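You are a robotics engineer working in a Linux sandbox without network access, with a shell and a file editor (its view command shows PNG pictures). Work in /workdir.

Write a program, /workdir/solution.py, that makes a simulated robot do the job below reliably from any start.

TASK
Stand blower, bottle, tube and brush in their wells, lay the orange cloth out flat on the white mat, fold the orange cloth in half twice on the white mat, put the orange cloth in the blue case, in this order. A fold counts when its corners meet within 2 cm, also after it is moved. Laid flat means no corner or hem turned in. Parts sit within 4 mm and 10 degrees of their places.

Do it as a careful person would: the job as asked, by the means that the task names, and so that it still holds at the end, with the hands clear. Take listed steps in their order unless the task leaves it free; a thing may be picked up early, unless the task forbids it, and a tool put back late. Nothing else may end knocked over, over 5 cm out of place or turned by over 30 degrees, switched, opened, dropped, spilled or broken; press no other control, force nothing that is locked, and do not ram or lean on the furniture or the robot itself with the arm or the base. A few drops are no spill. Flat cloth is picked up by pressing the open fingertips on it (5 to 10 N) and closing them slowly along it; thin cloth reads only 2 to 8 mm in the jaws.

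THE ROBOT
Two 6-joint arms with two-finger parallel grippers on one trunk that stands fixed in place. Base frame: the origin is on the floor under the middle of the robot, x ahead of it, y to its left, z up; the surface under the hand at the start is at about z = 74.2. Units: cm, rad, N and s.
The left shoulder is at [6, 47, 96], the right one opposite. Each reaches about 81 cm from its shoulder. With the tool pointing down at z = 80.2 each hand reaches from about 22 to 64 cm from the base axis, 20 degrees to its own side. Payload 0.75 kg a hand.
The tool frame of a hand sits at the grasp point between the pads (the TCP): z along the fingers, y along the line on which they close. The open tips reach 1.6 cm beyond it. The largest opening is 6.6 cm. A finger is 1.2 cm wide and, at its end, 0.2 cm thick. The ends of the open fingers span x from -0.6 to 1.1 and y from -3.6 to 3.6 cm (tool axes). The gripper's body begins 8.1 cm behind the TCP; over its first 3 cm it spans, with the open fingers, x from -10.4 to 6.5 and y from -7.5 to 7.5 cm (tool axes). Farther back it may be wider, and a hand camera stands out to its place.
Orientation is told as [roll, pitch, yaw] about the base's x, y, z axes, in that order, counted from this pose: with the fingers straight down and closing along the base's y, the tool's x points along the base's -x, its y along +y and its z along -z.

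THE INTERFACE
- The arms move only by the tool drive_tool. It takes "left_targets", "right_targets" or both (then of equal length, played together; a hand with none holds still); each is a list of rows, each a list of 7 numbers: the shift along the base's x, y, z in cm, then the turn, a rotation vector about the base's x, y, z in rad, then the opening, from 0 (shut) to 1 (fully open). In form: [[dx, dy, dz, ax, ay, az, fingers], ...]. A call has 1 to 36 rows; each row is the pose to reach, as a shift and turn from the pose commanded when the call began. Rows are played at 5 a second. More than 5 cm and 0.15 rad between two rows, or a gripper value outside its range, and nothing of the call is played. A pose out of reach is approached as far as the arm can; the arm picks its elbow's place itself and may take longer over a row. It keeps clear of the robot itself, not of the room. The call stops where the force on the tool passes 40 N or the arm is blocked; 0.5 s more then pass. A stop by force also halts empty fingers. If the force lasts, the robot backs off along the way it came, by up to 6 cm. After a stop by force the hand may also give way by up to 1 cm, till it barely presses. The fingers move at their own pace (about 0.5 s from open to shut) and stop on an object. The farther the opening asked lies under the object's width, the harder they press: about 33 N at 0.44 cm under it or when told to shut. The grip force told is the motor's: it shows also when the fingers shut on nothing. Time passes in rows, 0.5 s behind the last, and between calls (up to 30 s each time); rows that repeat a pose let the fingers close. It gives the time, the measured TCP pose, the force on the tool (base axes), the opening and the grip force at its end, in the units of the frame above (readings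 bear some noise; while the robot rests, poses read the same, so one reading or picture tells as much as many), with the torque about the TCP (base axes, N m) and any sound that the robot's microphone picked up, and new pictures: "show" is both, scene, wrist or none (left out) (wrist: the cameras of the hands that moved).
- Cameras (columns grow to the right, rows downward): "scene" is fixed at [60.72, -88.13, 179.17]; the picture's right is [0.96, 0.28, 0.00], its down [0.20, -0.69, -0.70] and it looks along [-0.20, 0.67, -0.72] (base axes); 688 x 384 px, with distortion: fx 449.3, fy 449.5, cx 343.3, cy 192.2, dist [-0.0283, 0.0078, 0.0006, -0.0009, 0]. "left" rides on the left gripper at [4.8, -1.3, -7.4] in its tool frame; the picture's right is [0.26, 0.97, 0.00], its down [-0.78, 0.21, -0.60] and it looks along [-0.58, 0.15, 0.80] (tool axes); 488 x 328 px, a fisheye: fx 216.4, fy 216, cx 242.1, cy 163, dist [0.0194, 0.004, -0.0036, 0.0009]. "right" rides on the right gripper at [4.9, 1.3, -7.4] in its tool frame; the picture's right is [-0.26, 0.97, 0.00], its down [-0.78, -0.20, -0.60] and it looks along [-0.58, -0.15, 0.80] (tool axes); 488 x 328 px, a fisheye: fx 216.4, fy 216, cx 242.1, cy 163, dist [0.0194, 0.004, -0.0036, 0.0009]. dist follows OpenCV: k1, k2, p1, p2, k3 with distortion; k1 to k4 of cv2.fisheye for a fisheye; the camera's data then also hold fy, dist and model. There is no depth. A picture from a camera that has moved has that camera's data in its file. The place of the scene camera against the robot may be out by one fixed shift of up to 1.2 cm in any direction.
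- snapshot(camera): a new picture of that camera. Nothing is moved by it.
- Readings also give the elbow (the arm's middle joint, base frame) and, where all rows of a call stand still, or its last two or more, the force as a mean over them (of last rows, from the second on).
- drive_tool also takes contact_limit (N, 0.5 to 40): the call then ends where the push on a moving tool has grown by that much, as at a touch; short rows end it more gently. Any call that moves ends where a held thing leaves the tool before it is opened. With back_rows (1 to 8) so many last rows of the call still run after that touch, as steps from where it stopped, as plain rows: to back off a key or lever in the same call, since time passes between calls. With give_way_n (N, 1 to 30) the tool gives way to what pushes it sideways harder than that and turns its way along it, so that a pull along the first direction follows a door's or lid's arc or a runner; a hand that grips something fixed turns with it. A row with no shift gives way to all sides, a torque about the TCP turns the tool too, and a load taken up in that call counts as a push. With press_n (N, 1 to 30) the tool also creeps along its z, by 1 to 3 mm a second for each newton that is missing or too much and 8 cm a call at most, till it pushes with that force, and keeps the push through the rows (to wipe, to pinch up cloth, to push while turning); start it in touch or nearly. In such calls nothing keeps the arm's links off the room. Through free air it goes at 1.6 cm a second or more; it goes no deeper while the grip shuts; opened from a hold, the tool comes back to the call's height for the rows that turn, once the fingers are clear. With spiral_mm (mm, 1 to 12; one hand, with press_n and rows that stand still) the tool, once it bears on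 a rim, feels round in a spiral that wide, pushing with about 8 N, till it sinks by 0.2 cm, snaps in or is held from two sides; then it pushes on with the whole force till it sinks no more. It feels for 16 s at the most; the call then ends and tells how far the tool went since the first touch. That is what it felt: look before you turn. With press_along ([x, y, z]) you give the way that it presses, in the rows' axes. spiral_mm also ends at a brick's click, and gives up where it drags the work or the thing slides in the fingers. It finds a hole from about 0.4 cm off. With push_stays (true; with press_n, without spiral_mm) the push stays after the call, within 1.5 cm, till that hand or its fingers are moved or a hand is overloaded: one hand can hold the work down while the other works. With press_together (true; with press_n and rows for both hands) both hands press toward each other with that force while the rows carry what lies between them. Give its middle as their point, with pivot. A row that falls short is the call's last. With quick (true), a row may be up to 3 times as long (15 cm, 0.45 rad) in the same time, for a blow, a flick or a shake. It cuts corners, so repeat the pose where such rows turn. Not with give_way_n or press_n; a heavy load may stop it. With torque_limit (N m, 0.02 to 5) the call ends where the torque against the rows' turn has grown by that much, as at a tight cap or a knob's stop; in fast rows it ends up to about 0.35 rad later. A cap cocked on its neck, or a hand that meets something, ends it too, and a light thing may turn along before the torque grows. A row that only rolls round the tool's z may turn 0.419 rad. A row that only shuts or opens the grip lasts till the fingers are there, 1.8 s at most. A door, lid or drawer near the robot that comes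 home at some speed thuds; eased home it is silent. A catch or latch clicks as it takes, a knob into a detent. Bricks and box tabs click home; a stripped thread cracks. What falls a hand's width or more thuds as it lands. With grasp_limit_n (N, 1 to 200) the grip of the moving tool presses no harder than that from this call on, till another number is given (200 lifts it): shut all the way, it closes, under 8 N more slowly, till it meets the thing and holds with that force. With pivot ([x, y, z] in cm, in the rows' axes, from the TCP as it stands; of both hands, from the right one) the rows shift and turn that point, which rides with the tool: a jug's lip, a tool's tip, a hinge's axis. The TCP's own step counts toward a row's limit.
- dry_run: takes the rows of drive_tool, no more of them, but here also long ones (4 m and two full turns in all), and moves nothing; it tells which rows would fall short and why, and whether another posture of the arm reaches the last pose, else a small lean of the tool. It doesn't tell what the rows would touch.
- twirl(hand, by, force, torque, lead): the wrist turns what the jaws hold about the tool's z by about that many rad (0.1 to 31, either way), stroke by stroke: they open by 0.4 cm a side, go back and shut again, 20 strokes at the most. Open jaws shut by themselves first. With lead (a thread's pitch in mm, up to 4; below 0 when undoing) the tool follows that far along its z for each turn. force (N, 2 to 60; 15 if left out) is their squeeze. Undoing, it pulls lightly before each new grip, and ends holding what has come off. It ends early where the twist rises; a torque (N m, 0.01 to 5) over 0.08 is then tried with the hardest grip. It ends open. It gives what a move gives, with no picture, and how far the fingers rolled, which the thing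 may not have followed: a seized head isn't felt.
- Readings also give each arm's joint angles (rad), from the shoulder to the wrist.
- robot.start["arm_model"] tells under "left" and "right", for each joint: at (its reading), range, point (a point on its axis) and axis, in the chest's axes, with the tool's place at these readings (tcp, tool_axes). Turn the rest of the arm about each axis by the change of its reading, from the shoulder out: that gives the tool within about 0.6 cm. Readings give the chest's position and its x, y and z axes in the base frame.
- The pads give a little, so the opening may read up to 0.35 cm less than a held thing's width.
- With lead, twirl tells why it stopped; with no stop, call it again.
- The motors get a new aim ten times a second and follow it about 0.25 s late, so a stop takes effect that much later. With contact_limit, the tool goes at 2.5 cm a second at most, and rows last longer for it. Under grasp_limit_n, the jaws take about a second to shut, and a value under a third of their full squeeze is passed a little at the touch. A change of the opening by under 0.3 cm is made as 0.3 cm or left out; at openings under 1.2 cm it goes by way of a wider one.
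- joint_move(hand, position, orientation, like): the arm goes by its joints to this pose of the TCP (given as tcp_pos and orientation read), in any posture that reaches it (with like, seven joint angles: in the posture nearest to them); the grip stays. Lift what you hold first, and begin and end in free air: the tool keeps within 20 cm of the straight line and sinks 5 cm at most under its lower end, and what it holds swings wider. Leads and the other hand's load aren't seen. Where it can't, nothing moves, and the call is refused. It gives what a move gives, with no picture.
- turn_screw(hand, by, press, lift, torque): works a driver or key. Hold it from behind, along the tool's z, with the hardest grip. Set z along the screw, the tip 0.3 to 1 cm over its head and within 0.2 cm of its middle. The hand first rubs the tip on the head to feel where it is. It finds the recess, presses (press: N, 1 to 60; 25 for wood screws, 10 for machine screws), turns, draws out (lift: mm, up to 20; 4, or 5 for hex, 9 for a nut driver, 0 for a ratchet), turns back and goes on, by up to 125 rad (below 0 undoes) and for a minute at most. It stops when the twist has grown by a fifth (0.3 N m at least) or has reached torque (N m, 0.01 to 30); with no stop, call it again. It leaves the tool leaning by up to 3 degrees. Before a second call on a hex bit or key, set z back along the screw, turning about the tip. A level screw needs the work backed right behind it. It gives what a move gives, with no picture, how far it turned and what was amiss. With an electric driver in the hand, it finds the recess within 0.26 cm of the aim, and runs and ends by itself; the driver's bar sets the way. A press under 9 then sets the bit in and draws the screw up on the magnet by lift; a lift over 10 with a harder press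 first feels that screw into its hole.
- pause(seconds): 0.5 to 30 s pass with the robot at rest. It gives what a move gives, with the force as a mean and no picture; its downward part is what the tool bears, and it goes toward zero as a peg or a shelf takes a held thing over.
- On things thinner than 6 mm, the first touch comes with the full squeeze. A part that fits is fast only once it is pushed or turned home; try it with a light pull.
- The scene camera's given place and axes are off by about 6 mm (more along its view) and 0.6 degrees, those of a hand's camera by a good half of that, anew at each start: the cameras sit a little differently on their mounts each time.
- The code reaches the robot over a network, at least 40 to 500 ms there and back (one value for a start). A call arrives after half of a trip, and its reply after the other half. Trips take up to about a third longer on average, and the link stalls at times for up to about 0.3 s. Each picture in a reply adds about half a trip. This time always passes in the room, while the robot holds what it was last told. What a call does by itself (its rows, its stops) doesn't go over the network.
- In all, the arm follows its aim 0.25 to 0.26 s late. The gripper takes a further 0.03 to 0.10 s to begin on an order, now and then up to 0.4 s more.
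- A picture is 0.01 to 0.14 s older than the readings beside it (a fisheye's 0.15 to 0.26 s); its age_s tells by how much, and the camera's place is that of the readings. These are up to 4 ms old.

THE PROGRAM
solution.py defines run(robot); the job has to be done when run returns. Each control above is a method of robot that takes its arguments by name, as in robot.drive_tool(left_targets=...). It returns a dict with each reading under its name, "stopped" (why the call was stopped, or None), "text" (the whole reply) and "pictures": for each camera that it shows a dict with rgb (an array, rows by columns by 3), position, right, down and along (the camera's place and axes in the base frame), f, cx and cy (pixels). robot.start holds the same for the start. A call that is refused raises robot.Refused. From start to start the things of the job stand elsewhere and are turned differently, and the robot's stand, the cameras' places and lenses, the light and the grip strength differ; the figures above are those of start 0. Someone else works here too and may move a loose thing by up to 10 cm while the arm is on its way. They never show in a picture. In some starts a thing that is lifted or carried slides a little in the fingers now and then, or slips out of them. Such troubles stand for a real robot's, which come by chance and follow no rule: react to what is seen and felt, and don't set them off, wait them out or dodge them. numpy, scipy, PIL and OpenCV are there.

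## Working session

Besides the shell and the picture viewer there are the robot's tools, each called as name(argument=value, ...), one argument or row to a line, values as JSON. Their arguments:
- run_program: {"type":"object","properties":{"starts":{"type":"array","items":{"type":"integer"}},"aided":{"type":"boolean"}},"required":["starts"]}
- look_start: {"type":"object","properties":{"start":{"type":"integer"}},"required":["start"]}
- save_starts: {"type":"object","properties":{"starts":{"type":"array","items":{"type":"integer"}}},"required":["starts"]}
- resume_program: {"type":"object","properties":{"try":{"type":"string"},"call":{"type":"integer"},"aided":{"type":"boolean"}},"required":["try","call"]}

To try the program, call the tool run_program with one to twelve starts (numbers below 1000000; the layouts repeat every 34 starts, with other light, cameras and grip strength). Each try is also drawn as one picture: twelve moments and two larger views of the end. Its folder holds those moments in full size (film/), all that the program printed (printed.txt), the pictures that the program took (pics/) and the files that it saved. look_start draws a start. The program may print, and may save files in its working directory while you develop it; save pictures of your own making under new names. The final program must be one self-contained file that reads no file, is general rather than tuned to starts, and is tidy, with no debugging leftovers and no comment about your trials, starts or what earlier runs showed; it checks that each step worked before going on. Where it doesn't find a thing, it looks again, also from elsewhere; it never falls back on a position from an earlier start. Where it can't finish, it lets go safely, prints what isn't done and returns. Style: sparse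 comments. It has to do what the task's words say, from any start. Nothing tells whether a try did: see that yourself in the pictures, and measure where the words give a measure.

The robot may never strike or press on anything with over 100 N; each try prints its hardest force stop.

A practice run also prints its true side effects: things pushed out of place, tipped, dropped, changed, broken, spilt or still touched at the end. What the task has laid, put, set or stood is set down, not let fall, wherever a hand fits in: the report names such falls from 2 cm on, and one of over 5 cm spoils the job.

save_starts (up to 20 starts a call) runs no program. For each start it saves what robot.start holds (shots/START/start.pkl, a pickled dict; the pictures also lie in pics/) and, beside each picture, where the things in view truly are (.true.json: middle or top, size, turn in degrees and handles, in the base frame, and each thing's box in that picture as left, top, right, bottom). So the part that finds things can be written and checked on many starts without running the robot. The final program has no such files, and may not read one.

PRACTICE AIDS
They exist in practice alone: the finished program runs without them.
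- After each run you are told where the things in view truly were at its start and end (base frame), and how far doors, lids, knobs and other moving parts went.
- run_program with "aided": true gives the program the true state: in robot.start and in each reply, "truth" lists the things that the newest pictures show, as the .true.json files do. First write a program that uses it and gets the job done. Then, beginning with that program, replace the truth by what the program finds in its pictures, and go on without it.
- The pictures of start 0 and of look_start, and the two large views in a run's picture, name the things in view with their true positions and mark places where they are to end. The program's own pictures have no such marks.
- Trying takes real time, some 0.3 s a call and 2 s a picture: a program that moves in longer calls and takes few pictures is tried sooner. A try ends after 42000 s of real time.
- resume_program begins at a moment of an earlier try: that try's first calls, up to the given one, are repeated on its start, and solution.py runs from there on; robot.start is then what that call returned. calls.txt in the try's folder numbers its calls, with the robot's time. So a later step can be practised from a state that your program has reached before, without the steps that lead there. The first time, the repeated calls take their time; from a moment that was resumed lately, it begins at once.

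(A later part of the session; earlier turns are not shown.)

View /workdir/v/a.png

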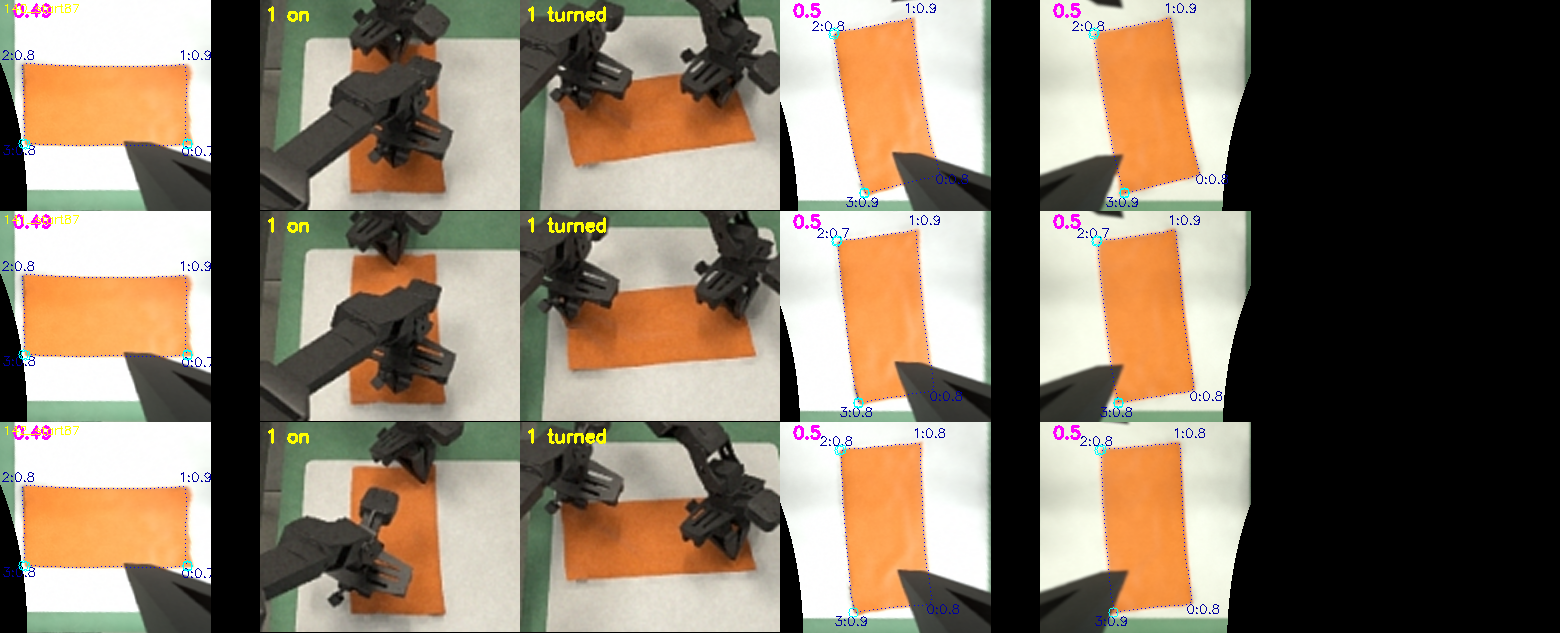

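```bash
cd /workdir && sed -i 's|f="$f $d/sheet.png"|[ -f $d/sheet.png ] \&\& f="$f $d/sheet.png"|' show.sh && ./show.sh 143 144 >/dev/null; grep closing runs/14[34]*/log.txt
```

```text
runs/143_start87/log.txt:  closing None [(1.22, 12.4), (0.36, 17.3)]
runs/144_start87/log.txt:  closing None [(1.16, 13.3), (0.37, 18.1)]
```

View /workdir/v/a.png

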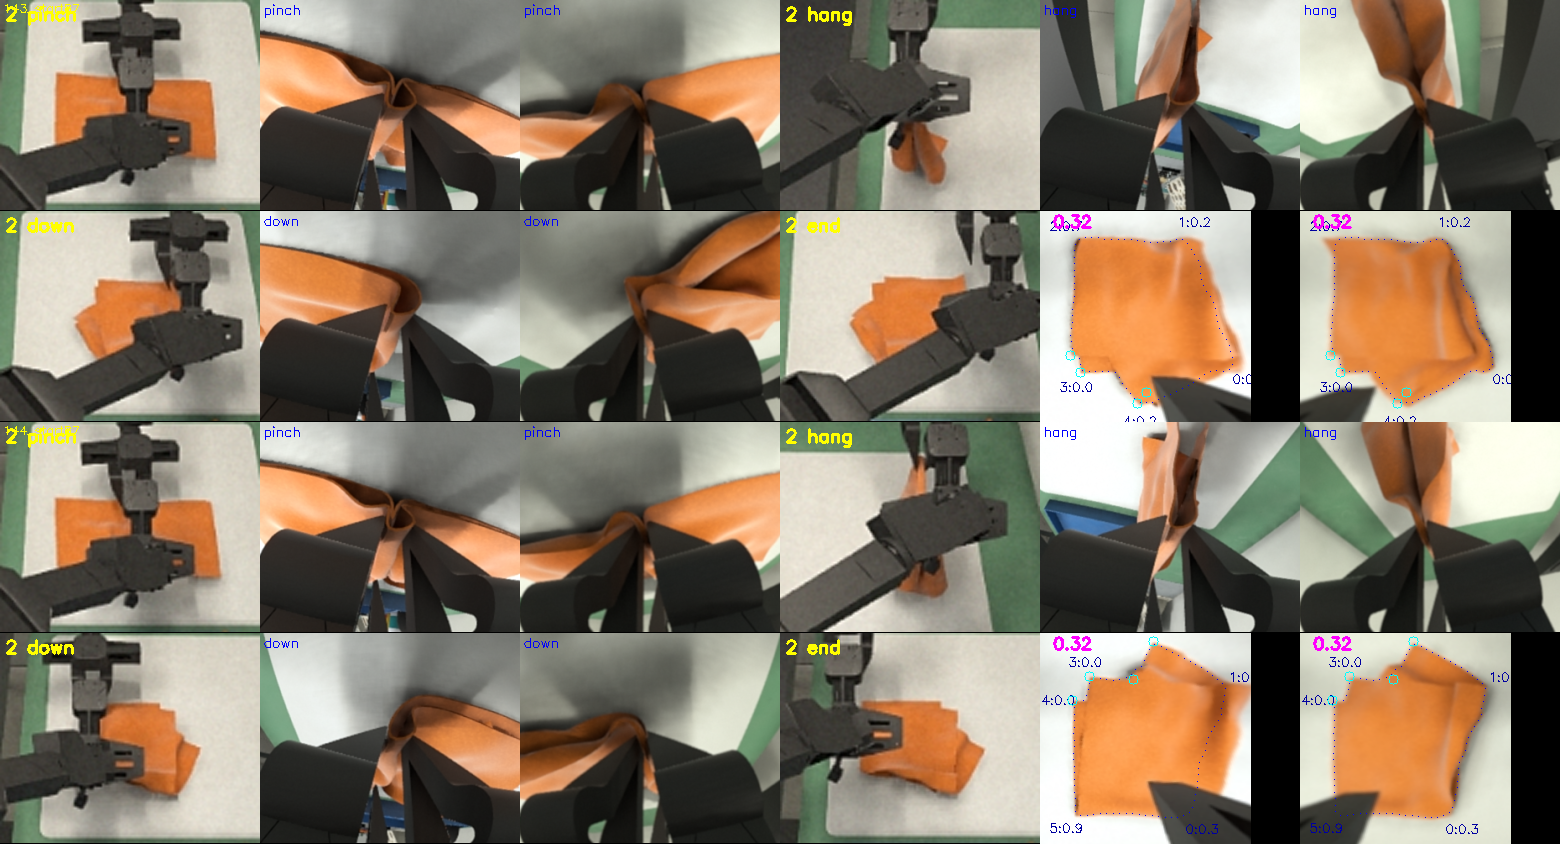

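```bash
cd /workdir && echo '[{"sq":200},{"sq":200,"w":5,"press":7},{"sq":200,"w":6.5,"ins":[2.5,1.5],"press":6}]' > queue.json
```

```text
(no output)
```

resume_program(
  try="118_start87",
  call=366,
  aided=true,
)

```text
start 87: the program ran to its end; ended at 642 s after 43 calls; force stops 0; side effects: none; picture: runs/146_start87/film.png
truly, at the start (base frame, cm): black air blower middle [51.4, 39.2, 79.4], turned -174.0 degrees; white spray bottle middle [42.5, 44.8, 79.1], turned 87.0 degrees; yellow swab tube middle [43.1, 33.6, 78.2], turned -69.0 degrees; red keyboard brush middle [61.8, 29.5, 78.6], turned -78.0 degrees; orange cloth middle [31.5, 41.8, 76.1], its own corners [[27.1, 40.1, 74.1], [35.9, 37.2, 74.1], [32.4, 35.3, 82.7], [29.9, 56.0, 74.3]], 22% lying open; white mat top [43.5, 6.0, 74.2], turned -90.0 degrees; blue case top [37.0, -27.5, 74.4], turned -90.0 degrees; blue case middle [40.2, -27.5, 75.5], turned -90.0 degrees
truly, at the end (base frame, cm): black air blower middle [51.6, -19.5, 79.8], turned 100.0 degrees; white spray bottle middle [51.5, -25.9, 79.5], turned 16.0 degrees; yellow swab tube middle [51.6, -31.3, 78.6], turned -112.0 degrees; red keyboard brush middle [51.6, -36.1, 79.0], turned -122.0 degrees; orange cloth middle [44.8, 3.0, 74.6], its own corners [[34.8, 7.7, 74.3], [36.9, 8.5, 74.3], [38.7, 9.6, 75.6], [37.8, 9.4, 74.4]], 29% lying open; white mat top [43.5, 6.0, 74.2], turned -90.0 degrees; blue case top [37.0, -27.5, 74.4], turned -90.0 degrees; blue case middle [40.2, -27.5, 75.5], turned -90.0 degrees
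```

resume_program(
  try="118_start87",
  call=366,
  aided=true,
)

```text
start 87: the program ran to its end; ended at 632 s after 42 calls; force stops 0; side effects: none; picture: runs/147_start87/film.png
truly, at the start (base frame, cm): black air blower middle [51.4, 39.2, 79.4], turned -174.0 degrees; white spray bottle middle [42.5, 44.8, 79.1], turned 87.0 degrees; yellow swab tube middle [43.1, 33.6, 78.2], turned -69.0 degrees; red keyboard brush middle [61.8, 29.5, 78.6], turned -78.0 degrees; orange cloth middle [31.5, 41.8, 76.1], its own corners [[27.1, 40.1, 74.1], [35.9, 37.2, 74.1], [32.4, 35.3, 82.7], [29.9, 56.0, 74.3]], 22% lying open; white mat top [43.5, 6.0, 74.2], turned -90.0 degrees; blue case top [37.0, -27.5, 74.4], turned -90.0 degrees; blue case middle [40.2, -27.5, 75.5], turned -90.0 degrees
truly, at the end (base frame, cm): black air blower middle [51.6, -19.5, 79.8], turned 100.0 degrees; white spray bottle middle [51.5, -25.9, 79.5], turned 16.0 degrees; yellow swab tube middle [51.6, -31.3, 78.6], turned -112.0 degrees; red keyboard brush middle [51.6, -36.1, 79.0], turned -122.0 degrees; orange cloth middle [44.3, 3.4, 74.6], its own corners [[36.7, 9.7, 74.5], [37.2, 9.9, 74.3], [37.8, 10.7, 75.3], [36.4, 9.6, 74.8]], 27% lying open; white mat top [43.5, 6.0, 74.2], turned -90.0 degrees; blue case top [37.0, -27.5, 74.4], turned -90.0 degrees; blue case middle [40.2, -27.5, 75.5], turned -90.0 degrees
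```

resume_program(
  try="118_start87",
  call=366,
  aided=true,
)

```text
start 87: the program ran to its end; ended at 636 s after 39 calls; force stops 0; side effects: none; picture: runs/148_start87/film.png
truly, at the start (base frame, cm): black air blower middle [51.4, 39.2, 79.4], turned -174.0 degrees; white spray bottle middle [42.5, 44.8, 79.1], turned 87.0 degrees; yellow swab tube middle [43.1, 33.6, 78.2], turned -69.0 degrees; red keyboard brush middle [61.8, 29.5, 78.6], turned -78.0 degrees; orange cloth middle [31.5, 41.8, 76.1], its own corners [[27.1, 40.1, 74.1], [35.9, 37.2, 74.1], [32.4, 35.3, 82.7], [29.9, 56.0, 74.3]], 22% lying open; white mat top [43.5, 6.0, 74.2], turned -90.0 degrees; blue case top [37.0, -27.5, 74.4], turned -90.0 degrees; blue case middle [40.2, -27.5, 75.5], turned -90.0 degrees
truly, at the end (base frame, cm): black air blower middle [51.6, -19.5, 79.8], turned 100.0 degrees; white spray bottle middle [51.5, -25.9, 79.5], turned 16.0 degrees; yellow swab tube middle [51.6, -31.3, 78.6], turned -112.0 degrees; red keyboard brush middle [51.6, -36.1, 79.0], turned -122.0 degrees; orange cloth middle [44.8, 3.5, 74.6], its own corners [[35.4, 7.6, 74.3], [38.4, 9.8, 74.3], [37.8, 10.7, 75.3], [37.8, 10.7, 74.4]], 28% lying open; white mat top [43.5, 6.0, 74.2], turned -90.0 degrees; blue case top [37.0, -27.5, 74.4], turned -90.0 degrees; blue case middle [40.2, -27.5, 75.5], turned -90.0 degrees
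```

```bash
cd /workdir && ./show.sh 146 147 148 | grep -v "^gap\|  down \[\|turned"
```

```text
== runs/146_start87
SEEN 0 VARIANT {'sq': 200}
  pinch    0:(10.2 2.8 0.1) 1:(9.8 2.8 0.3) 2:(-15.0 2.4 1.1) 3:(-15.0 2.5 0.2) max 25.2 [0.87, 0.61] L (-2.9 0.2 0.5) top 76.7
  hang     0:(-12.9 2.3 0.5) 1:(-12.8 2.8 2.0) 2:(-16.3 4.3 4.1) 3:(-14.5 4.3 3.3) max 5.3 [0.61, 0.37] L (-14.3 1.9 15.8) top 91.6
  down     0:(-8.8 1.8 0.2) 1:(-6.6 2.6 0.1) 2:(-6.1 4.4 1.2) 3:(-6.3 4.4 0.2) max 3.9 [0.66, 0.37] L (5.5 1.7 1.6) top 77.9
  FOLDED   0:(-8.7 1.7 0.1) 1:(-6.6 2.5 0.1) 2:(-4.8 3.6 1.4) 3:(-5.7 3.4 0.2) max 4.5 [1.94, 1.97] L (9.4 1.8 7.9) top 75.8
   sides [15.56 14.28 17.79 15.34] [0.65 0.39 1.01 1.51] 1.17 pairs [2.25 2.48 1.51 3.45 4.53 1.28]
== runs/147_start87
SEEN 0 VARIANT {'sq': 200, 'w': 5, 'press': 7}
  pinch    0:(10.6 2.6 0.1) 1:(10.6 2.4 0.3) 2:(-14.1 3.4 0.7) 3:(-15.5 2.7 0.3) max 26.1 [0.42, 0.37] L (-2.6 0.3 0.6) top 76.4
  hang     0:(-12.8 3.3 2.4) 1:(-12.6 3.3 2.8) 2:(-15.5 5.1 4.6) 3:(-14.8 4.2 2.3) max 3.9 [0.41, 0.31] L (-14.1 1.9 16.1) top 91.9
  down     0:(-6.7 3.8 0.2) 1:(-6.2 3.9 0.1) 2:(-5.8 5.7 1.0) 3:(-7.4 4.6 0.1) max 2.2 [0.42, 0.31] L (5.7 1.8 1.6) top 78.9
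  FOLDED   0:(-6.8 3.7 0.3) 1:(-6.3 3.9 0.1) 2:(-5.7 4.7 1.1) 3:(-7.1 3.6 0.6) max 1.8 [1.97, 2.01] L (9.5 2.0 7.9) top 76.3
   sides [14.46 14.13 15.58 16.01] [0.36 0.32 0.63 1.5 ] 0.55 pairs [0.57 1.41 1.85 0.44 1.69 0.99]
== runs/148_start87
SEEN 0 VARIANT {'sq': 200, 'w': 6.5, 'ins': [2.5, 1.5], 'press': 6}
  pinch    0:(10.0 2.8 0.1) 1:(8.9 3.0 0.2) 2:(-14.5 2.3 0.8) 3:(-14.5 2.4 0.3) max 24.5 [0.37, 0.41] L (-2.5 0.2 0.6) top 77.4
  hang     0:(-13.3 1.9 1.4) 1:(-13.8 4.1 4.0) 2:(-16.9 4.8 4.3) 3:(-15.3 5.0 4.0) max 5.5 [0.36, 0.41] L (-14.7 2.0 16.2) top 92.8
  down     0:(-8.1 1.6 0.1) 1:(-5.1 3.8 0.1) 2:(-6.2 4.5 1.2) 3:(-6.1 4.6 0.2) max 3.7 [0.37, 0.41] L (5.8 2.0 1.6) top 78.1
  FOLDED   0:(-8.1 1.6 0.1) 1:(-5.1 3.8 0.1) 2:(-5.7 4.7 1.1) 3:(-5.7 4.7 0.2) max 4.0 [1.96, 2.01] L (9.9 2.0 8.1) top 75.9
   sides [14.34 14.53 17.96 15.59] [0.51 0.6  0.52 2.83] 1.41 pairs [3.72 1.47 0.9  3.92 4.05 1.09]
```

View /workdir/v/a.png

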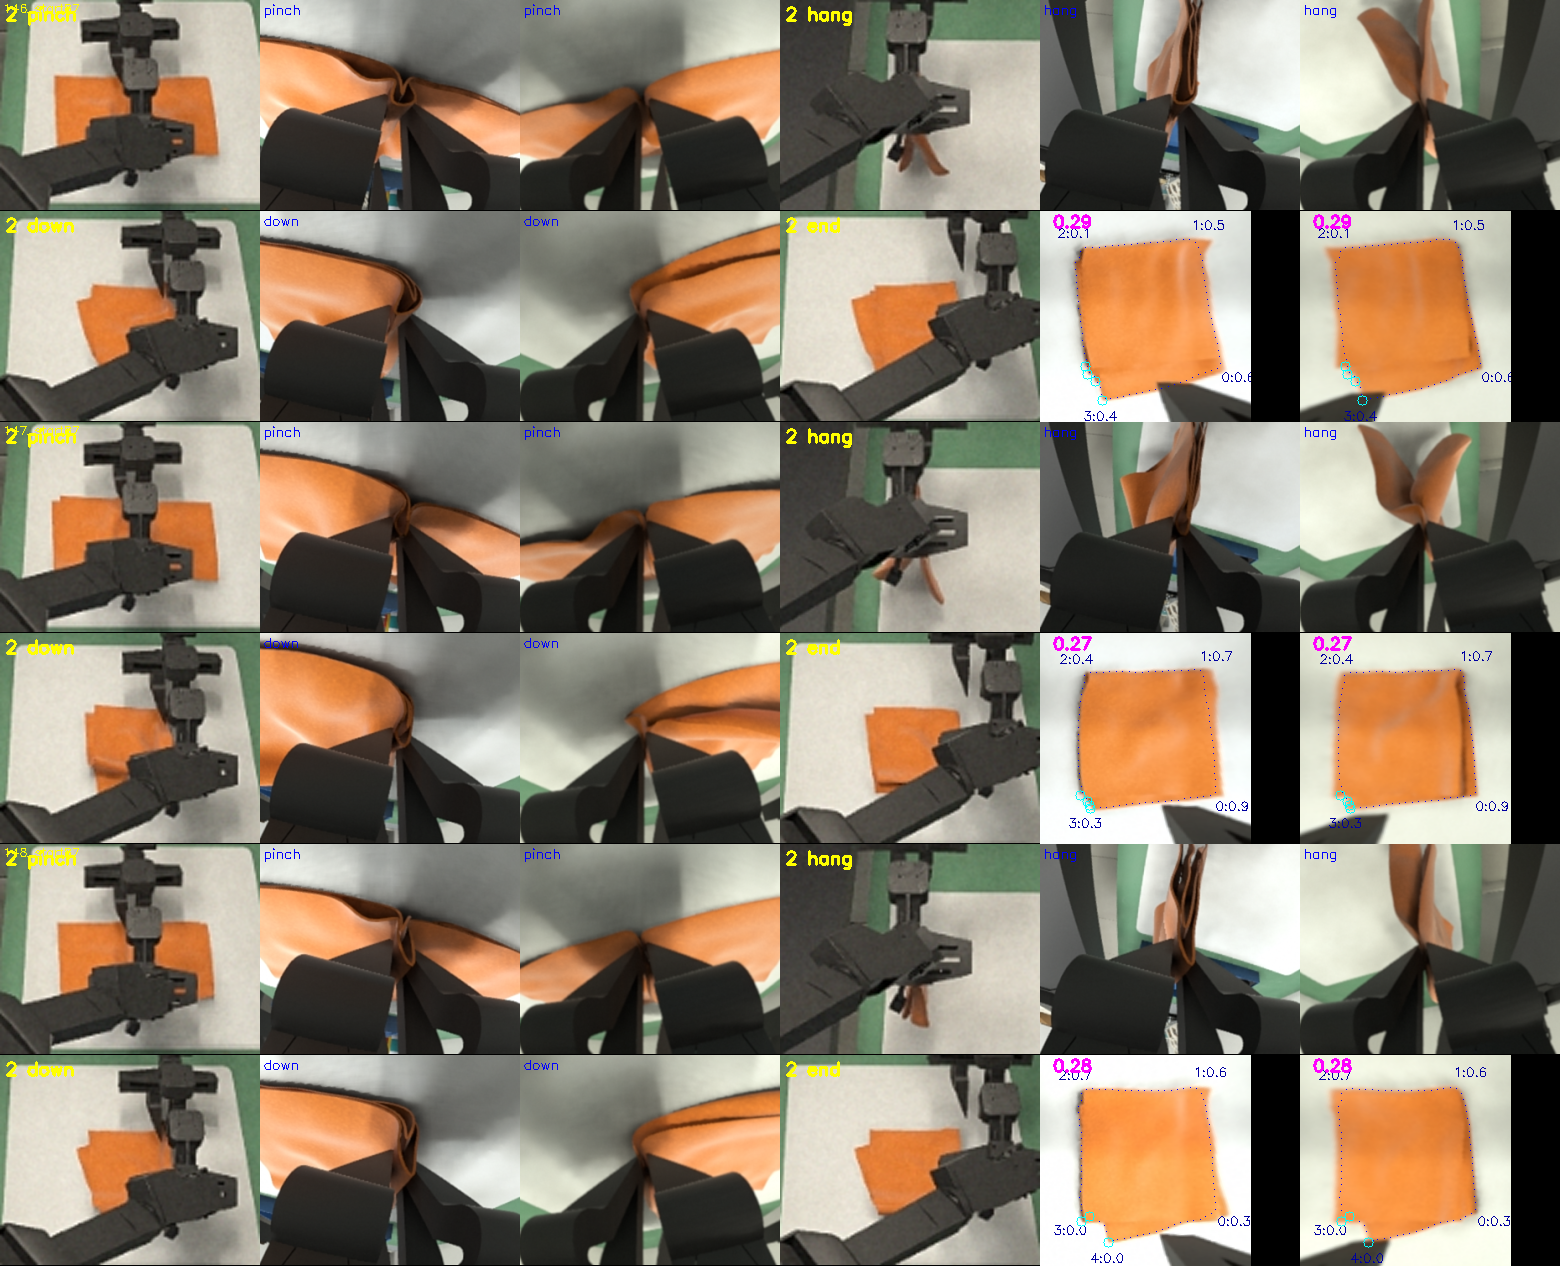

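```bash
cd /workdir && sed -n '364,390p' runs/147_start87/calls.txt | cut -c1-120; cat > e67.py <<'EOF'
def gath(c,G,press,to,rows=3):
    c.bear_down({a:[(np.zeros(3),g) for g in np.r_[np.linspace(a.grip,to/6.6,rows+1)[1:],to/6.6]] for a in G},press,grasp_limit_n=200)
def sl(c,tag,o0):
    d=cc(c)-o0; log(f'  {tag:8} dx',d[:,0],'dy',d[:,1],[a.opening for a in c.arms],'Lz %.2f F %.1f slope %.2f'%(c.left.tip[2]-MAT_Z,c.left.force[2],slope(c.left)))
def m2(c,o,w=5.2,press=7,ins=(2,2),lean=.55,way=1,slack=.98,low=1.3,top=17,shift=0,sweep=4,path=((18.4,14),(14,11),(4,4)),order=0,lift=0,stages=(4.2,3.2,2.2,1.3,0)):
    L,R=c.arms; nr,fr,fl,nl=o.quad(); mids=(nl+fl)/2,(nr+fr)/2; across=unit(mids[0]-mids[1]); u=np.cross(across,UP); W=way*c.mat.R[:,0]
    G={a:Grip(m-i*a.side*across+shift*way*u,bearing(across)-a.side*np.pi/2,w,lean=-lean*a.side*across) for a,m,i in zip(c.arms,mids,ins)}
    assert all(c.can_take(a,g) for a,g in G.items())
    c.wary=False; c.move({a:[a.raised(g.pose,10)] for a,g in G.items()},step=3); c.touch_down(G,press); o0=cc(c); tell(c,'on')
    if order:
        gath(c,[R],press,0,6); sl(c,'right',o0)
        if lift: c.go(R,(R.pose[0]+lift*UP,R.pose[1]),step=1); sl(c,'lift',o0)
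        wide(c,'right',L)
    for s in stages:
        gath(c,[L] if order else G,press,s,2 if len(stages)>1 else 6); sl(c,str(s),o0); wide(c,str(s),L)
    c.call('pause',seconds=.5); tell(c,'pinch')
    first=(c.left.tip+c.right.tip)/2; end=c.mat.point(-3+9*way,-3); offs={a:slack*at_height(a.tip-first,0.) for a in G}; t=wrap(np.pi/2-bearing(across))
    leans={a:-lean*a.side*c.mat.R[:,1] for a in G}
    def along(*ps,**k): c.draw({a:[(at_height(p,MAT_Z+z)+rot(UP*s*t)@offs[a],g.closing+s*t) for p,z,s in ps] for a,g in G.items()},step=1.5,leans=leans,**k)
    along((first,top,0),(end-20*W,top,1),rest=4); tell(c,'hang'); snap(c,'hang',*G)
    along(*[(end-b*W,z,1) for b,z in list(path)+[(0,low)]]); tell(c,'down'); wide(c,'down',L)
    c.release(dict.fromkeys(G,sweep*W),leans); tell(c,'FOLDED'); snap(c,'end'); c.cloth_at=end-7*W
def run(robot):
    e=Exp(robot,'/workdir/runs/116_start87/packed'); V.update(popq()); log('SEEN 0 VARIANT',V)
    def body(c):
        c.outline=o=Outline([c.look(a) for a in c.arms],c.mat.point(-3,-3))
        m2(c,o,**V)
    record(e.c,robot,body)
EOF
./build.sh e67.py; echo '[{},{"order":1},{"order":1,"lift":3}]' > queue.json
```

```text
364 578.4 s drive_tool
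365 578.5 s snapshot
366 578.6 s snapshot
367 580.0 s drive_tool
368 580.0 s snapshot
369 580.2 s snapshot
370 583.0 s drive_tool
371 583.0 s snapshot
372 583.2 s snapshot
373 584.9 s drive_tool
374 586.0 s drive_tool
375 587.4 s drive_tool
376 592.0 s drive_tool
377 594.0 s drive_tool
378 597.2 s drive_tool
379 597.4 s snapshot
380 597.4 s snapshot
381 599.9 s drive_tool
382 599.9 s snapshot
383 600.1 s snapshot
384 601.8 s drive_tool
385 603.0 s drive_tool
386 604.4 s drive_tool
387 605.5 s drive_tool
388 606.5 s drive_tool
389 608.0 s drive_tool
390 611.9 s drive_tool
```

resume_program(
  try="147_start87",
  call=380,
  aided=true,
)

```text
start 87: the program ran to its end; ended at 631 s after 26 calls; force stops 0; side effects: none; picture: runs/149_start87/film.png
truly, at the start (base frame, cm): black air blower middle [51.4, 39.2, 79.4], turned -174.0 degrees; white spray bottle middle [42.5, 44.8, 79.1], turned 87.0 degrees; yellow swab tube middle [43.1, 33.6, 78.2], turned -69.0 degrees; red keyboard brush middle [61.8, 29.5, 78.6], turned -78.0 degrees; orange cloth middle [31.5, 41.8, 76.1], its own corners [[27.1, 40.1, 74.1], [35.9, 37.2, 74.1], [32.4, 35.3, 82.7], [29.9, 56.0, 74.3]], 22% lying open; white mat top [43.5, 6.0, 74.2], turned -90.0 degrees; blue case top [37.0, -27.5, 74.4], turned -90.0 degrees; blue case middle [40.2, -27.5, 75.5], turned -90.0 degrees
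truly, at the end (base frame, cm): black air blower middle [51.6, -19.5, 79.8], turned 100.0 degrees; white spray bottle middle [51.5, -25.9, 79.5], turned 16.0 degrees; yellow swab tube middle [51.6, -31.3, 78.6], turned -112.0 degrees; red keyboard brush middle [51.6, -36.1, 79.0], turned -122.0 degrees; orange cloth middle [42.1, -0.6, 75.3], its own corners [[38.1, -1.7, 74.3], [37.2, 9.5, 74.3], [39.6, 13.3, 74.6], [32.8, -10.9, 74.8]], 35% lying open; white mat top [43.5, 6.0, 74.2], turned -90.0 degrees; blue case top [37.0, -27.5, 74.4], turned -90.0 degrees; blue case middle [40.2, -27.5, 75.5], turned -90.0 degrees
```

resume_program(
  try="147_start87",
  call=380,
  aided=true,
)

```text
start 87: the program ran to its end; ended at 639 s after 28 calls; force stops 0; side effects: none; picture: runs/150_start87/film.png
truly, at the start (base frame, cm): black air blower middle [51.4, 39.2, 79.4], turned -174.0 degrees; white spray bottle middle [42.5, 44.8, 79.1], turned 87.0 degrees; yellow swab tube middle [43.1, 33.6, 78.2], turned -69.0 degrees; red keyboard brush middle [61.8, 29.5, 78.6], turned -78.0 degrees; orange cloth middle [31.5, 41.8, 76.1], its own corners [[27.1, 40.1, 74.1], [35.9, 37.2, 74.1], [32.4, 35.3, 82.7], [29.9, 56.0, 74.3]], 22% lying open; white mat top [43.5, 6.0, 74.2], turned -90.0 degrees; blue case top [37.0, -27.5, 74.4], turned -90.0 degrees; blue case middle [40.2, -27.5, 75.5], turned -90.0 degrees
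truly, at the end (base frame, cm): black air blower middle [51.6, -19.5, 79.8], turned 100.0 degrees; white spray bottle middle [51.5, -25.9, 79.5], turned 16.0 degrees; yellow swab tube middle [51.6, -31.3, 78.6], turned -112.0 degrees; red keyboard brush middle [51.6, -36.1, 79.0], turned -122.0 degrees; orange cloth middle [44.4, 2.8, 74.7], its own corners [[37.1, 8.3, 74.6], [37.3, 8.5, 74.3], [37.3, 10.3, 75.0], [36.8, 9.9, 74.5]], 28% lying open; white mat top [43.5, 6.0, 74.2], turned -90.0 degrees; blue case top [37.0, -27.5, 74.4], turned -90.0 degrees; blue case middle [40.2, -27.5, 75.5], turned -90.0 degrees
```

resume_program(
  try="147_start87",
  call=380,
  aided=true,
)

```text
start 87: the program ran to its end; ended at 639 s after 33 calls; force stops 0; side effects: none; picture: runs/151_start87/film.png
truly, at the start (base frame, cm): black air blower middle [51.4, 39.2, 79.4], turned -174.0 degrees; white spray bottle middle [42.5, 44.8, 79.1], turned 87.0 degrees; yellow swab tube middle [43.1, 33.6, 78.2], turned -69.0 degrees; red keyboard brush middle [61.8, 29.5, 78.6], turned -78.0 degrees; orange cloth middle [31.5, 41.8, 76.1], its own corners [[27.1, 40.1, 74.1], [35.9, 37.2, 74.1], [32.4, 35.3, 82.7], [29.9, 56.0, 74.3]], 22% lying open; white mat top [43.5, 6.0, 74.2], turned -90.0 degrees; blue case top [37.0, -27.5, 74.4], turned -90.0 degrees; blue case middle [40.2, -27.5, 75.5], turned -90.0 degrees
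truly, at the end (base frame, cm): black air blower middle [51.6, -19.5, 79.8], turned 100.0 degrees; white spray bottle middle [51.5, -25.9, 79.5], turned 16.0 degrees; yellow swab tube middle [51.6, -31.3, 78.6], turned -112.0 degrees; red keyboard brush middle [51.6, -36.1, 79.0], turned -122.0 degrees; orange cloth middle [44.1, 3.1, 74.6], its own corners [[37.3, 9.7, 74.5], [37.7, 9.7, 74.3], [37.4, 10.8, 75.5], [37.0, 10.8, 74.4]], 26% lying open; white mat top [43.5, 6.0, 74.2], turned -90.0 degrees; blue case top [37.0, -27.5, 74.4], turned -90.0 degrees; blue case middle [40.2, -27.5, 75.5], turned -90.0 degrees
```

```bash
cd /workdir && ./show.sh 149 150 151 | grep -v "^gap\|turned"
```

```text
== runs/149_start87
SEEN 0 VARIANT {}
  down [ 0.3  -0.13  0.43 74.8   9.2 ] [ 0.15  0.29 -0.2  74.77  8.7 ]
  on       0:(11.9 2.7 0.1) 1:(12.1 2.4 0.2) 2:(-17.3 2.7 1.0) 3:(-17.3 2.7 0.3) max 29.4 [5.24, 5.24] L (-2.4 0.6 0.6) top 75.2
  4.2      dx [-0.2 -0.3  0.9  1. ] dy [0.1 0.1 0.  0. ] [4.15, 4.2] Lz 0.57 F 8.2 slope 0.81
  3.2      dx [ 0.1 -0.6  1.5  1.5] dy [-0.1  0.1 -0.1  0. ] [3.21, 3.21] Lz 0.51 F 8.2 slope 0.69
  2.2      dx [ 0.5 -1.   2.1  2.1] dy [-0.9  0.1 -0.1  0. ] [2.01, 2.23] Lz 0.65 F 8.8 slope 1.03
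  1.3      dx [ 1.1 -0.8  2.7  2.6] dy [-1.1  0.2  0.   0. ] [1.21, 1.29] Lz 0.64 F 10.3 slope 1.05
  0        dx [ 1.  -1.   4.   2.9] dy [-1.3  0.1  0.7  0.2] [0.26, 0.19] Lz 0.60 F 7.4 slope 1.06
  pinch    0:(12.9 1.4 0.1) 1:(11.1 2.5 0.1) 2:(-13.3 3.4 0.9) 3:(-14.4 2.9 0.3) max 27.3 [0.26, 0.19] L (-2.0 0.4 0.6) top 76.6
  hang     0:(-5.2 -8.9 0.1) 1:(-13.9 3.2 2.7) 2:(-16.1 7.0 6.2) 3:(-11.2 -8.7 0.2) max 20.2 [0.24, 0.19] L (-14.7 2.0 16.3) top 91.7
  down     0:(-5.4 -7.7 0.1) 1:(-6.3 3.5 0.1) 2:(-3.8 7.3 0.4) 3:(-10.7 -16.6 0.9) max 24.9 [0.26, 0.19] L (6.1 1.4 1.4) top 77.9
  FOLDED   0:(-5.4 -7.7 0.1) 1:(-6.3 3.5 0.1) 2:(-3.9 7.3 0.4) 3:(-10.7 -16.9 0.6) max 25.1 [2.01, 1.97] L (9.9 1.5 7.8) top 77.9
== runs/150_start87
SEEN 0 VARIANT {'order': 1}
  down [ 0.29 -0.27  0.36 74.79 11.8 ] [ 0.2   0.2  -0.21 74.78  8.2 ]
  on       0:(11.9 2.7 0.1) 1:(12.1 2.4 0.2) 2:(-17.3 2.7 1.0) 3:(-17.3 2.7 0.3) max 29.4 [5.24, 5.24] L (-2.4 0.4 0.6) top 75.2
  right    dx [0.2 0.2 0.2 0. ] dy [-1.  -1.  -1.9 -1.7] [5.24, 0.22] Lz 0.61 F 10.7 slope 0.30
  4.2      dx [-0.2 -0.3  0.8  0.7] dy [-0.5 -0.5 -1.2 -1. ] [4.22, 0.22] Lz 0.59 F 8.1 slope 0.50
  3.2      dx [-0.7 -0.8  1.3  1.3] dy [-0.1  0.  -0.7 -0.5] [3.16, 0.22] Lz 0.62 F 9.0 slope 0.57
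  2.2      dx [-0.8 -1.   1.8  1.8] dy [ 0.   0.1 -0.3 -0.1] [2.19, 0.22] Lz 0.56 F 9.2 slope 0.56
  1.3      dx [-0.7 -0.8  1.9  2. ] dy [-0.1  0.  -0.2  0. ] [1.29, 0.22] Lz 0.53 F 9.9 slope 0.60
  0        dx [-0.7 -0.8  1.9  2. ] dy [-0.1  0.  -0.2  0.1] [0.65, 0.22] Lz 0.55 F 8.9 slope 0.44
  pinch    0:(11.2 2.6 0.1) 1:(11.3 2.4 0.3) 2:(-15.4 2.5 1.0) 3:(-15.3 2.8 0.3) max 26.7 [0.65, 0.22] L (-2.1 0.4 0.5) top 76.1
  hang     0:(-13.8 2.7 2.6) 1:(-13.6 2.7 2.9) 2:(-17.0 5.4 3.8) 3:(-15.6 5.1 2.7) max 4.4 [0.63, 0.2] L (-14.7 1.9 16.5) top 91.9
  down     0:(-6.4 2.4 0.2) 1:(-6.2 2.5 0.1) 2:(-7.1 4.7 0.9) 3:(-7.0 4.5 0.2) max 2.5 [0.65, 0.2] L (6.2 1.2 1.4) top 76.9
  FOLDED   0:(-6.4 2.3 0.4) 1:(-6.2 2.5 0.1) 2:(-6.2 4.3 0.8) 3:(-6.7 3.9 0.3) max 2.0 [1.96, 2.01] L (10.1 1.6 7.9) top 76.5
== runs/151_start87
SEEN 0 VARIANT {'order': 1, 'lift': 3}
  down [ 0.16 -0.17  0.32 74.75  8.7 ] [ 0.3   0.34 -0.36 74.8   9.4 ]
  down [ 0.3  -0.04  0.41 74.79  9.2 ] [ 0.09  0.1  -0.14 74.82 10.1 ]
  on       0:(11.8 2.7 0.1) 1:(12.1 2.3 0.2) 2:(-17.3 2.7 1.0) 3:(-17.3 2.7 0.3) max 29.4 [5.24, 5.22] L (-2.4 0.7 0.6) top 75.2
  right    dx [0.2 0.1 0.2 0.1] dy [-1.1 -1.1 -2.1 -1.9] [5.24, 0.26] Lz 0.61 F 9.7 slope 0.45
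  lift     dx [0.1 0.  0.2 0.1] dy [-1.5 -1.4 -1.8 -1.6] [5.22, 0.26] Lz 0.62 F 8.9 slope 0.39
  4.2      dx [-0.3 -0.5  0.8  0.7] dy [-1.3 -1.2 -1.3 -1. ] [4.18, 0.26] Lz 0.56 F 8.5 slope 0.67
  3.2      dx [-0.6 -0.8  1.3  1.3] dy [-1.1 -1.1 -0.8 -0.6] [3.23, 0.26] Lz 0.62 F 7.8 slope 0.71
  2.2      dx [-0.8 -1.1  1.6  1.7] dy [-0.9 -0.8 -0.5 -0.2] [2.14, 0.26] Lz 0.54 F 11.6 slope 0.68
STOP 20 stopped in row 3 (left hand): the held thing left the tool; the commanded pose is now the measured one
  1.3      dx [-0.8 -1.1  1.8  1.8] dy [-0.9 -0.8 -0.4 -0.1] [1.17, 0.26] Lz 0.59 F 3.7 slope 0.62
  0        dx [-0.9 -1.1  2.   2. ] dy [-0.9 -0.8 -0.2  0. ] [0.44, 0.26] Lz 0.57 F 9.7 slope 1.18
  pinch    0:(10.9 1.8 0.1) 1:(11.0 1.5 0.3) 2:(-15.3 2.5 1.0) 3:(-15.3 2.7 0.3) max 26.3 [0.44, 0.26] L (-2.1 -0.0 0.6) top 77.6
  hang     0:(-12.6 3.4 2.6) 1:(-12.0 3.4 2.8) 2:(-16.1 4.4 2.8) 3:(-14.7 5.1 2.5) max 4.2 [0.44, 0.26] L (-14.0 2.1 16.2) top 91.6
  down     0:(-6.2 3.7 0.3) 1:(-5.8 3.7 0.1) 2:(-7.0 4.9 1.1) 3:(-6.6 5.1 0.2) max 2.0 [0.46, 0.26] L (6.3 1.6 1.6) top 77.2
  FOLDED   0:(-6.2 3.7 0.3) 1:(-5.8 3.7 0.1) 2:(-6.1 4.8 1.3) 3:(-6.5 4.8 0.2) max 1.7 [1.96, 2.02] L (10.3 1.8 7.8) top 76.1
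```

View /workdir/v/a.png

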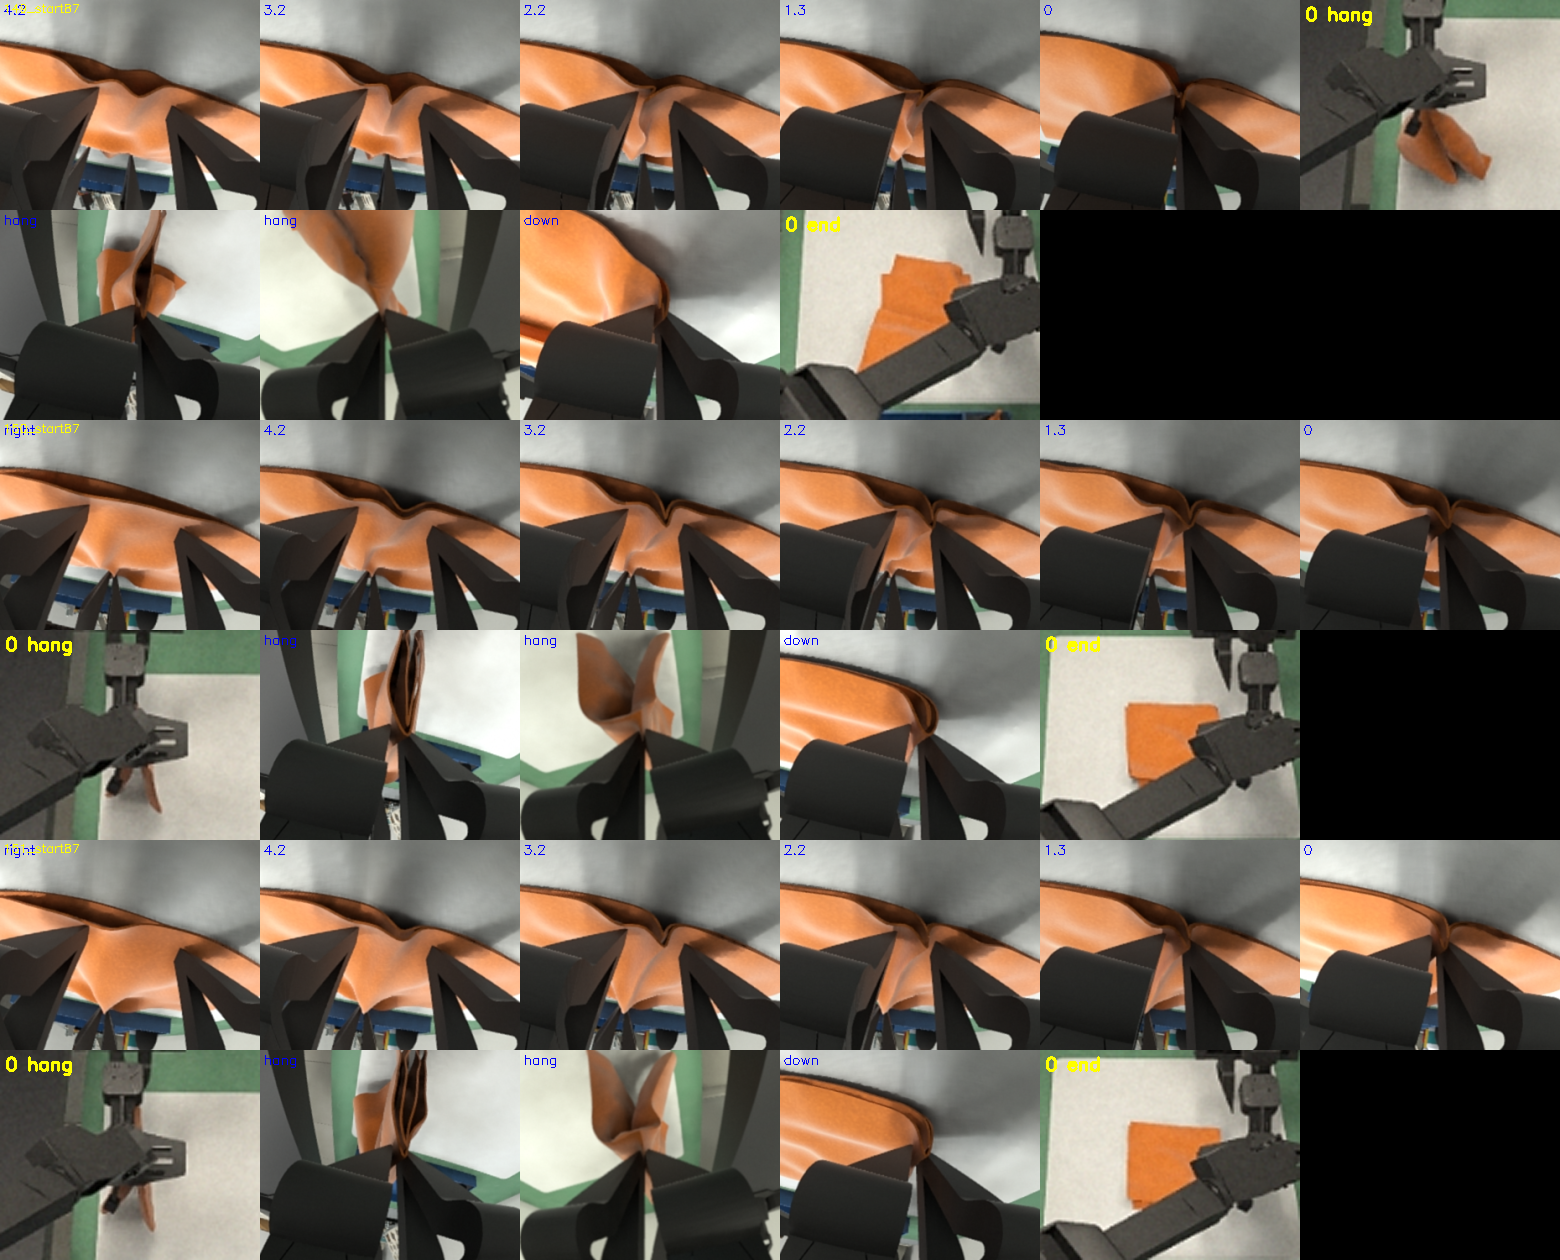

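```bash
cd /workdir && cat > e67.py <<'EOF'
def gath(c,G,press,to,rows=3):
    for _ in range(3):
        if not c.bear_down({a:[(np.zeros(3),g) for g in np.r_[np.linspace(a.opening/6.6,to/6.6,rows+1)[1:],to/6.6]] for a in G},press,grasp_limit_n=200): break
def sl(c,tag,o0):
    d=cc(c)-o0; log(f'  {tag:8} dx',d[:,0],'dy',d[:,1],[a.opening for a in c.arms],'x',np.array([a.tip[0] for a in c.arms])-o0[:,0].mean())
def crease2(c,o,press=6,inset=.8,way=1):
    nr,fr,fl,nl=o.quad()
    if way<0: nr,fr,fl,nl=fr,nr,nl,fl
    m,ac=(fr+fl)/2+inset*unit(nr-fr),unit(fl-fr)
    G={a:Grip(m+3*a.side*ac,bearing(ac)-a.side*np.pi/2,0.,lean=-.6*a.side*ac) for a in c.arms}; assert all(c.can_take(a,g) for a,g in G.items())
    c.move({a:[a.raised(g.pose,10)] for a,g in G.items()},step=3); c.touch_down(G,press); tell(c,'on fold')
    c.bear_down({a:[(r*a.side*ac,0.) for r in np.linspace(.8,3.5,4)] for a in G},press); c.lift_off(G); tell(c,'CREASED')
def m2(c,o,w=(5.2,5.2),press=7,ins=(1.3,1.1),lean=.55,way=1,slack=.98,low=1.3,top=17,shift=(0,0),sweep=4,path=((18.4,14),(14,11),(4,4)),lift=3):
    L,R=c.arms; nr,fr,fl,nl=o.quad(); mids=(nl+fl)/2,(nr+fr)/2; across=unit(mids[0]-mids[1]); u=np.cross(across,UP); W=way*c.mat.R[:,0]
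    G={a:Grip(m-i*a.side*across+s*u,bearing(across)-a.side*np.pi/2,wi,lean=-lean*a.side*across) for a,m,i,s,wi in zip(c.arms,mids,ins,shift,w)}
    assert all(c.can_take(a,g) for a,g in G.items())
    c.wary=False; c.move({a:[a.raised(g.pose,10)] for a,g in G.items()},step=3); c.touch_down(G,press); o0=cc(c); sl(c,'on',o0)
    gath(c,[R],press,0,6); sl(c,'right',o0); wide(c,'right',R)
    if lift: c.go(R,(R.pose[0]+lift*UP,R.pose[1]),step=1)
    gath(c,[L],press,0,6); c.call('pause',seconds=.5); sl(c,'left',o0); wide(c,'left',L)
    first=(c.left.tip+c.right.tip)/2; end=c.mat.point(-3+9*way,-3); offs={a:slack*at_height(a.tip-first,0.) for a in G}; t=wrap(np.pi/2-bearing(across))
    leans={a:-lean*a.side*c.mat.R[:,1] for a in G}
    def along(*ps,**k): c.draw({a:[(at_height(p,MAT_Z+z)+rot(UP*s*t)@offs[a],g.closing+s*t) for p,z,s in ps] for a,g in G.items()},step=1.5,leans=leans,**k)
    along((first,top,0),(end-20*W,top,1),rest=4); tell(c,'hang'); wide(c,'hang',L); wide(c,'hang',R)
    along(*[(end-b*W,z,1) for b,z in list(path)+[(0,low)]]); tell(c,'down')
    c.release(dict.fromkeys(G,sweep*W),leans); tell(c,'FOLDED'); c.cloth_at=end-7*W
    o=c.see_cloth(27); SNAPS.append(draw_note(NOTES[-1],1,210,12,o)); crease2(c,o,way=way); o=c.see_cloth(27); SNAPS.append(draw_note(NOTES[-1],1,210,12,o)); sheet(SNAPS,'sheet.png',6)
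def run(robot):
    e=Exp(robot,'/workdir/runs/116_start87/packed'); V.update(popq()); log('SEEN 0 VARIANT',V)
    def body(c):
        c.outline=o=Outline([c.look(a) for a in c.arms],c.mat.point(-3,-3))
        m2(c,o,**V)
    record(e.c,robot,body)
EOF
./build.sh e67.py; echo '[{},{"w":[3.2,3.2]},{"w":[4.2,4.2]},{"w":[5.2,3.2],"lift":0}]' > queue.json
```

```text
(no output)
```

resume_program(
  try="147_start87",
  call=380,
  aided=true,
)

```text
start 87: the program ran to its end; ended at 651 s after 33 calls; force stops 0; side effects: none; picture: runs/152_start87/film.png
truly, at the start (base frame, cm): black air blower middle [51.4, 39.2, 79.4], turned -174.0 degrees; white spray bottle middle [42.5, 44.8, 79.1], turned 87.0 degrees; yellow swab tube middle [43.1, 33.6, 78.2], turned -69.0 degrees; red keyboard brush middle [61.8, 29.5, 78.6], turned -78.0 degrees; orange cloth middle [31.5, 41.8, 76.1], its own corners [[27.1, 40.1, 74.1], [35.9, 37.2, 74.1], [32.4, 35.3, 82.7], [29.9, 56.0, 74.3]], 22% lying open; white mat top [43.5, 6.0, 74.2], turned -90.0 degrees; blue case top [37.0, -27.5, 74.4], turned -90.0 degrees; blue case middle [40.2, -27.5, 75.5], turned -90.0 degrees
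truly, at the end (base frame, cm): black air blower middle [51.6, -19.5, 79.8], turned 100.0 degrees; white spray bottle middle [51.5, -25.9, 79.5], turned 16.0 degrees; yellow swab tube middle [51.6, -31.3, 78.6], turned -112.0 degrees; red keyboard brush middle [51.6, -36.1, 79.0], turned -122.0 degrees; orange cloth middle [45.9, 3.3, 74.7], its own corners [[38.2, 9.3, 74.5], [38.5, 9.3, 74.3], [39.1, 10.4, 75.3], [37.8, 9.0, 74.8]], 28% lying open; white mat top [43.5, 6.0, 74.2], turned -90.0 degrees; blue case top [37.0, -27.5, 74.4], turned -90.0 degrees; blue case middle [40.2, -27.5, 75.5], turned -90.0 degrees
```

resume_program(
  try="147_start87",
  call=380,
  aided=true,
)

```text
start 87: the program ran to its end; ended at 659 s after 35 calls; force stops 0; side effects: none; picture: runs/153_start87/film.png
truly, at the start (base frame, cm): black air blower middle [51.4, 39.2, 79.4], turned -174.0 degrees; white spray bottle middle [42.5, 44.8, 79.1], turned 87.0 degrees; yellow swab tube middle [43.1, 33.6, 78.2], turned -69.0 degrees; red keyboard brush middle [61.8, 29.5, 78.6], turned -78.0 degrees; orange cloth middle [31.5, 41.8, 76.1], its own corners [[27.1, 40.1, 74.1], [35.9, 37.2, 74.1], [32.4, 35.3, 82.7], [29.9, 56.0, 74.3]], 22% lying open; white mat top [43.5, 6.0, 74.2], turned -90.0 degrees; blue case top [37.0, -27.5, 74.4], turned -90.0 degrees; blue case middle [40.2, -27.5, 75.5], turned -90.0 degrees
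truly, at the end (base frame, cm): black air blower middle [51.6, -19.5, 79.8], turned 100.0 degrees; white spray bottle middle [51.5, -25.9, 79.5], turned 16.0 degrees; yellow swab tube middle [51.6, -31.3, 78.6], turned -112.0 degrees; red keyboard brush middle [51.6, -36.1, 79.0], turned -122.0 degrees; orange cloth middle [42.9, -0.2, 75.2], its own corners [[37.8, -6.6, 74.3], [40.0, 9.9, 74.3], [37.4, 9.9, 74.7], [34.2, 0.2, 74.3]], 34% lying open; white mat top [43.5, 6.0, 74.2], turned -90.0 degrees; blue case top [37.0, -27.5, 74.4], turned -90.0 degrees; blue case middle [40.2, -27.5, 75.5], turned -90.0 degrees
```

resume_program(
  try="147_start87",
  call=380,
  aided=true,
)

```text
start 87: the program ran to its end; ended at 646 s after 32 calls; force stops 0; side effects: none; picture: runs/154_start87/film.png
truly, at the start (base frame, cm): black air blower middle [51.4, 39.2, 79.4], turned -174.0 degrees; white spray bottle middle [42.5, 44.8, 79.1], turned 87.0 degrees; yellow swab tube middle [43.1, 33.6, 78.2], turned -69.0 degrees; red keyboard brush middle [61.8, 29.5, 78.6], turned -78.0 degrees; orange cloth middle [31.5, 41.8, 76.1], its own corners [[27.1, 40.1, 74.1], [35.9, 37.2, 74.1], [32.4, 35.3, 82.7], [29.9, 56.0, 74.3]], 22% lying open; white mat top [43.5, 6.0, 74.2], turned -90.0 degrees; blue case top [37.0, -27.5, 74.4], turned -90.0 degrees; blue case middle [40.2, -27.5, 75.5], turned -90.0 degrees
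truly, at the end (base frame, cm): black air blower middle [51.6, -19.5, 79.8], turned 100.0 degrees; white spray bottle middle [51.5, -25.9, 79.5], turned 16.0 degrees; yellow swab tube middle [51.6, -31.3, 78.6], turned -112.0 degrees; red keyboard brush middle [51.6, -36.1, 79.0], turned -122.0 degrees; orange cloth middle [43.7, 3.7, 74.6], its own corners [[36.7, 10.3, 74.5], [37.5, 10.0, 74.3], [38.1, 12.3, 75.2], [36.6, 11.2, 74.5]], 29% lying open; white mat top [43.5, 6.0, 74.2], turned -90.0 degrees; blue case top [37.0, -27.5, 74.4], turned -90.0 degrees; blue case middle [40.2, -27.5, 75.5], turned -90.0 degrees
```

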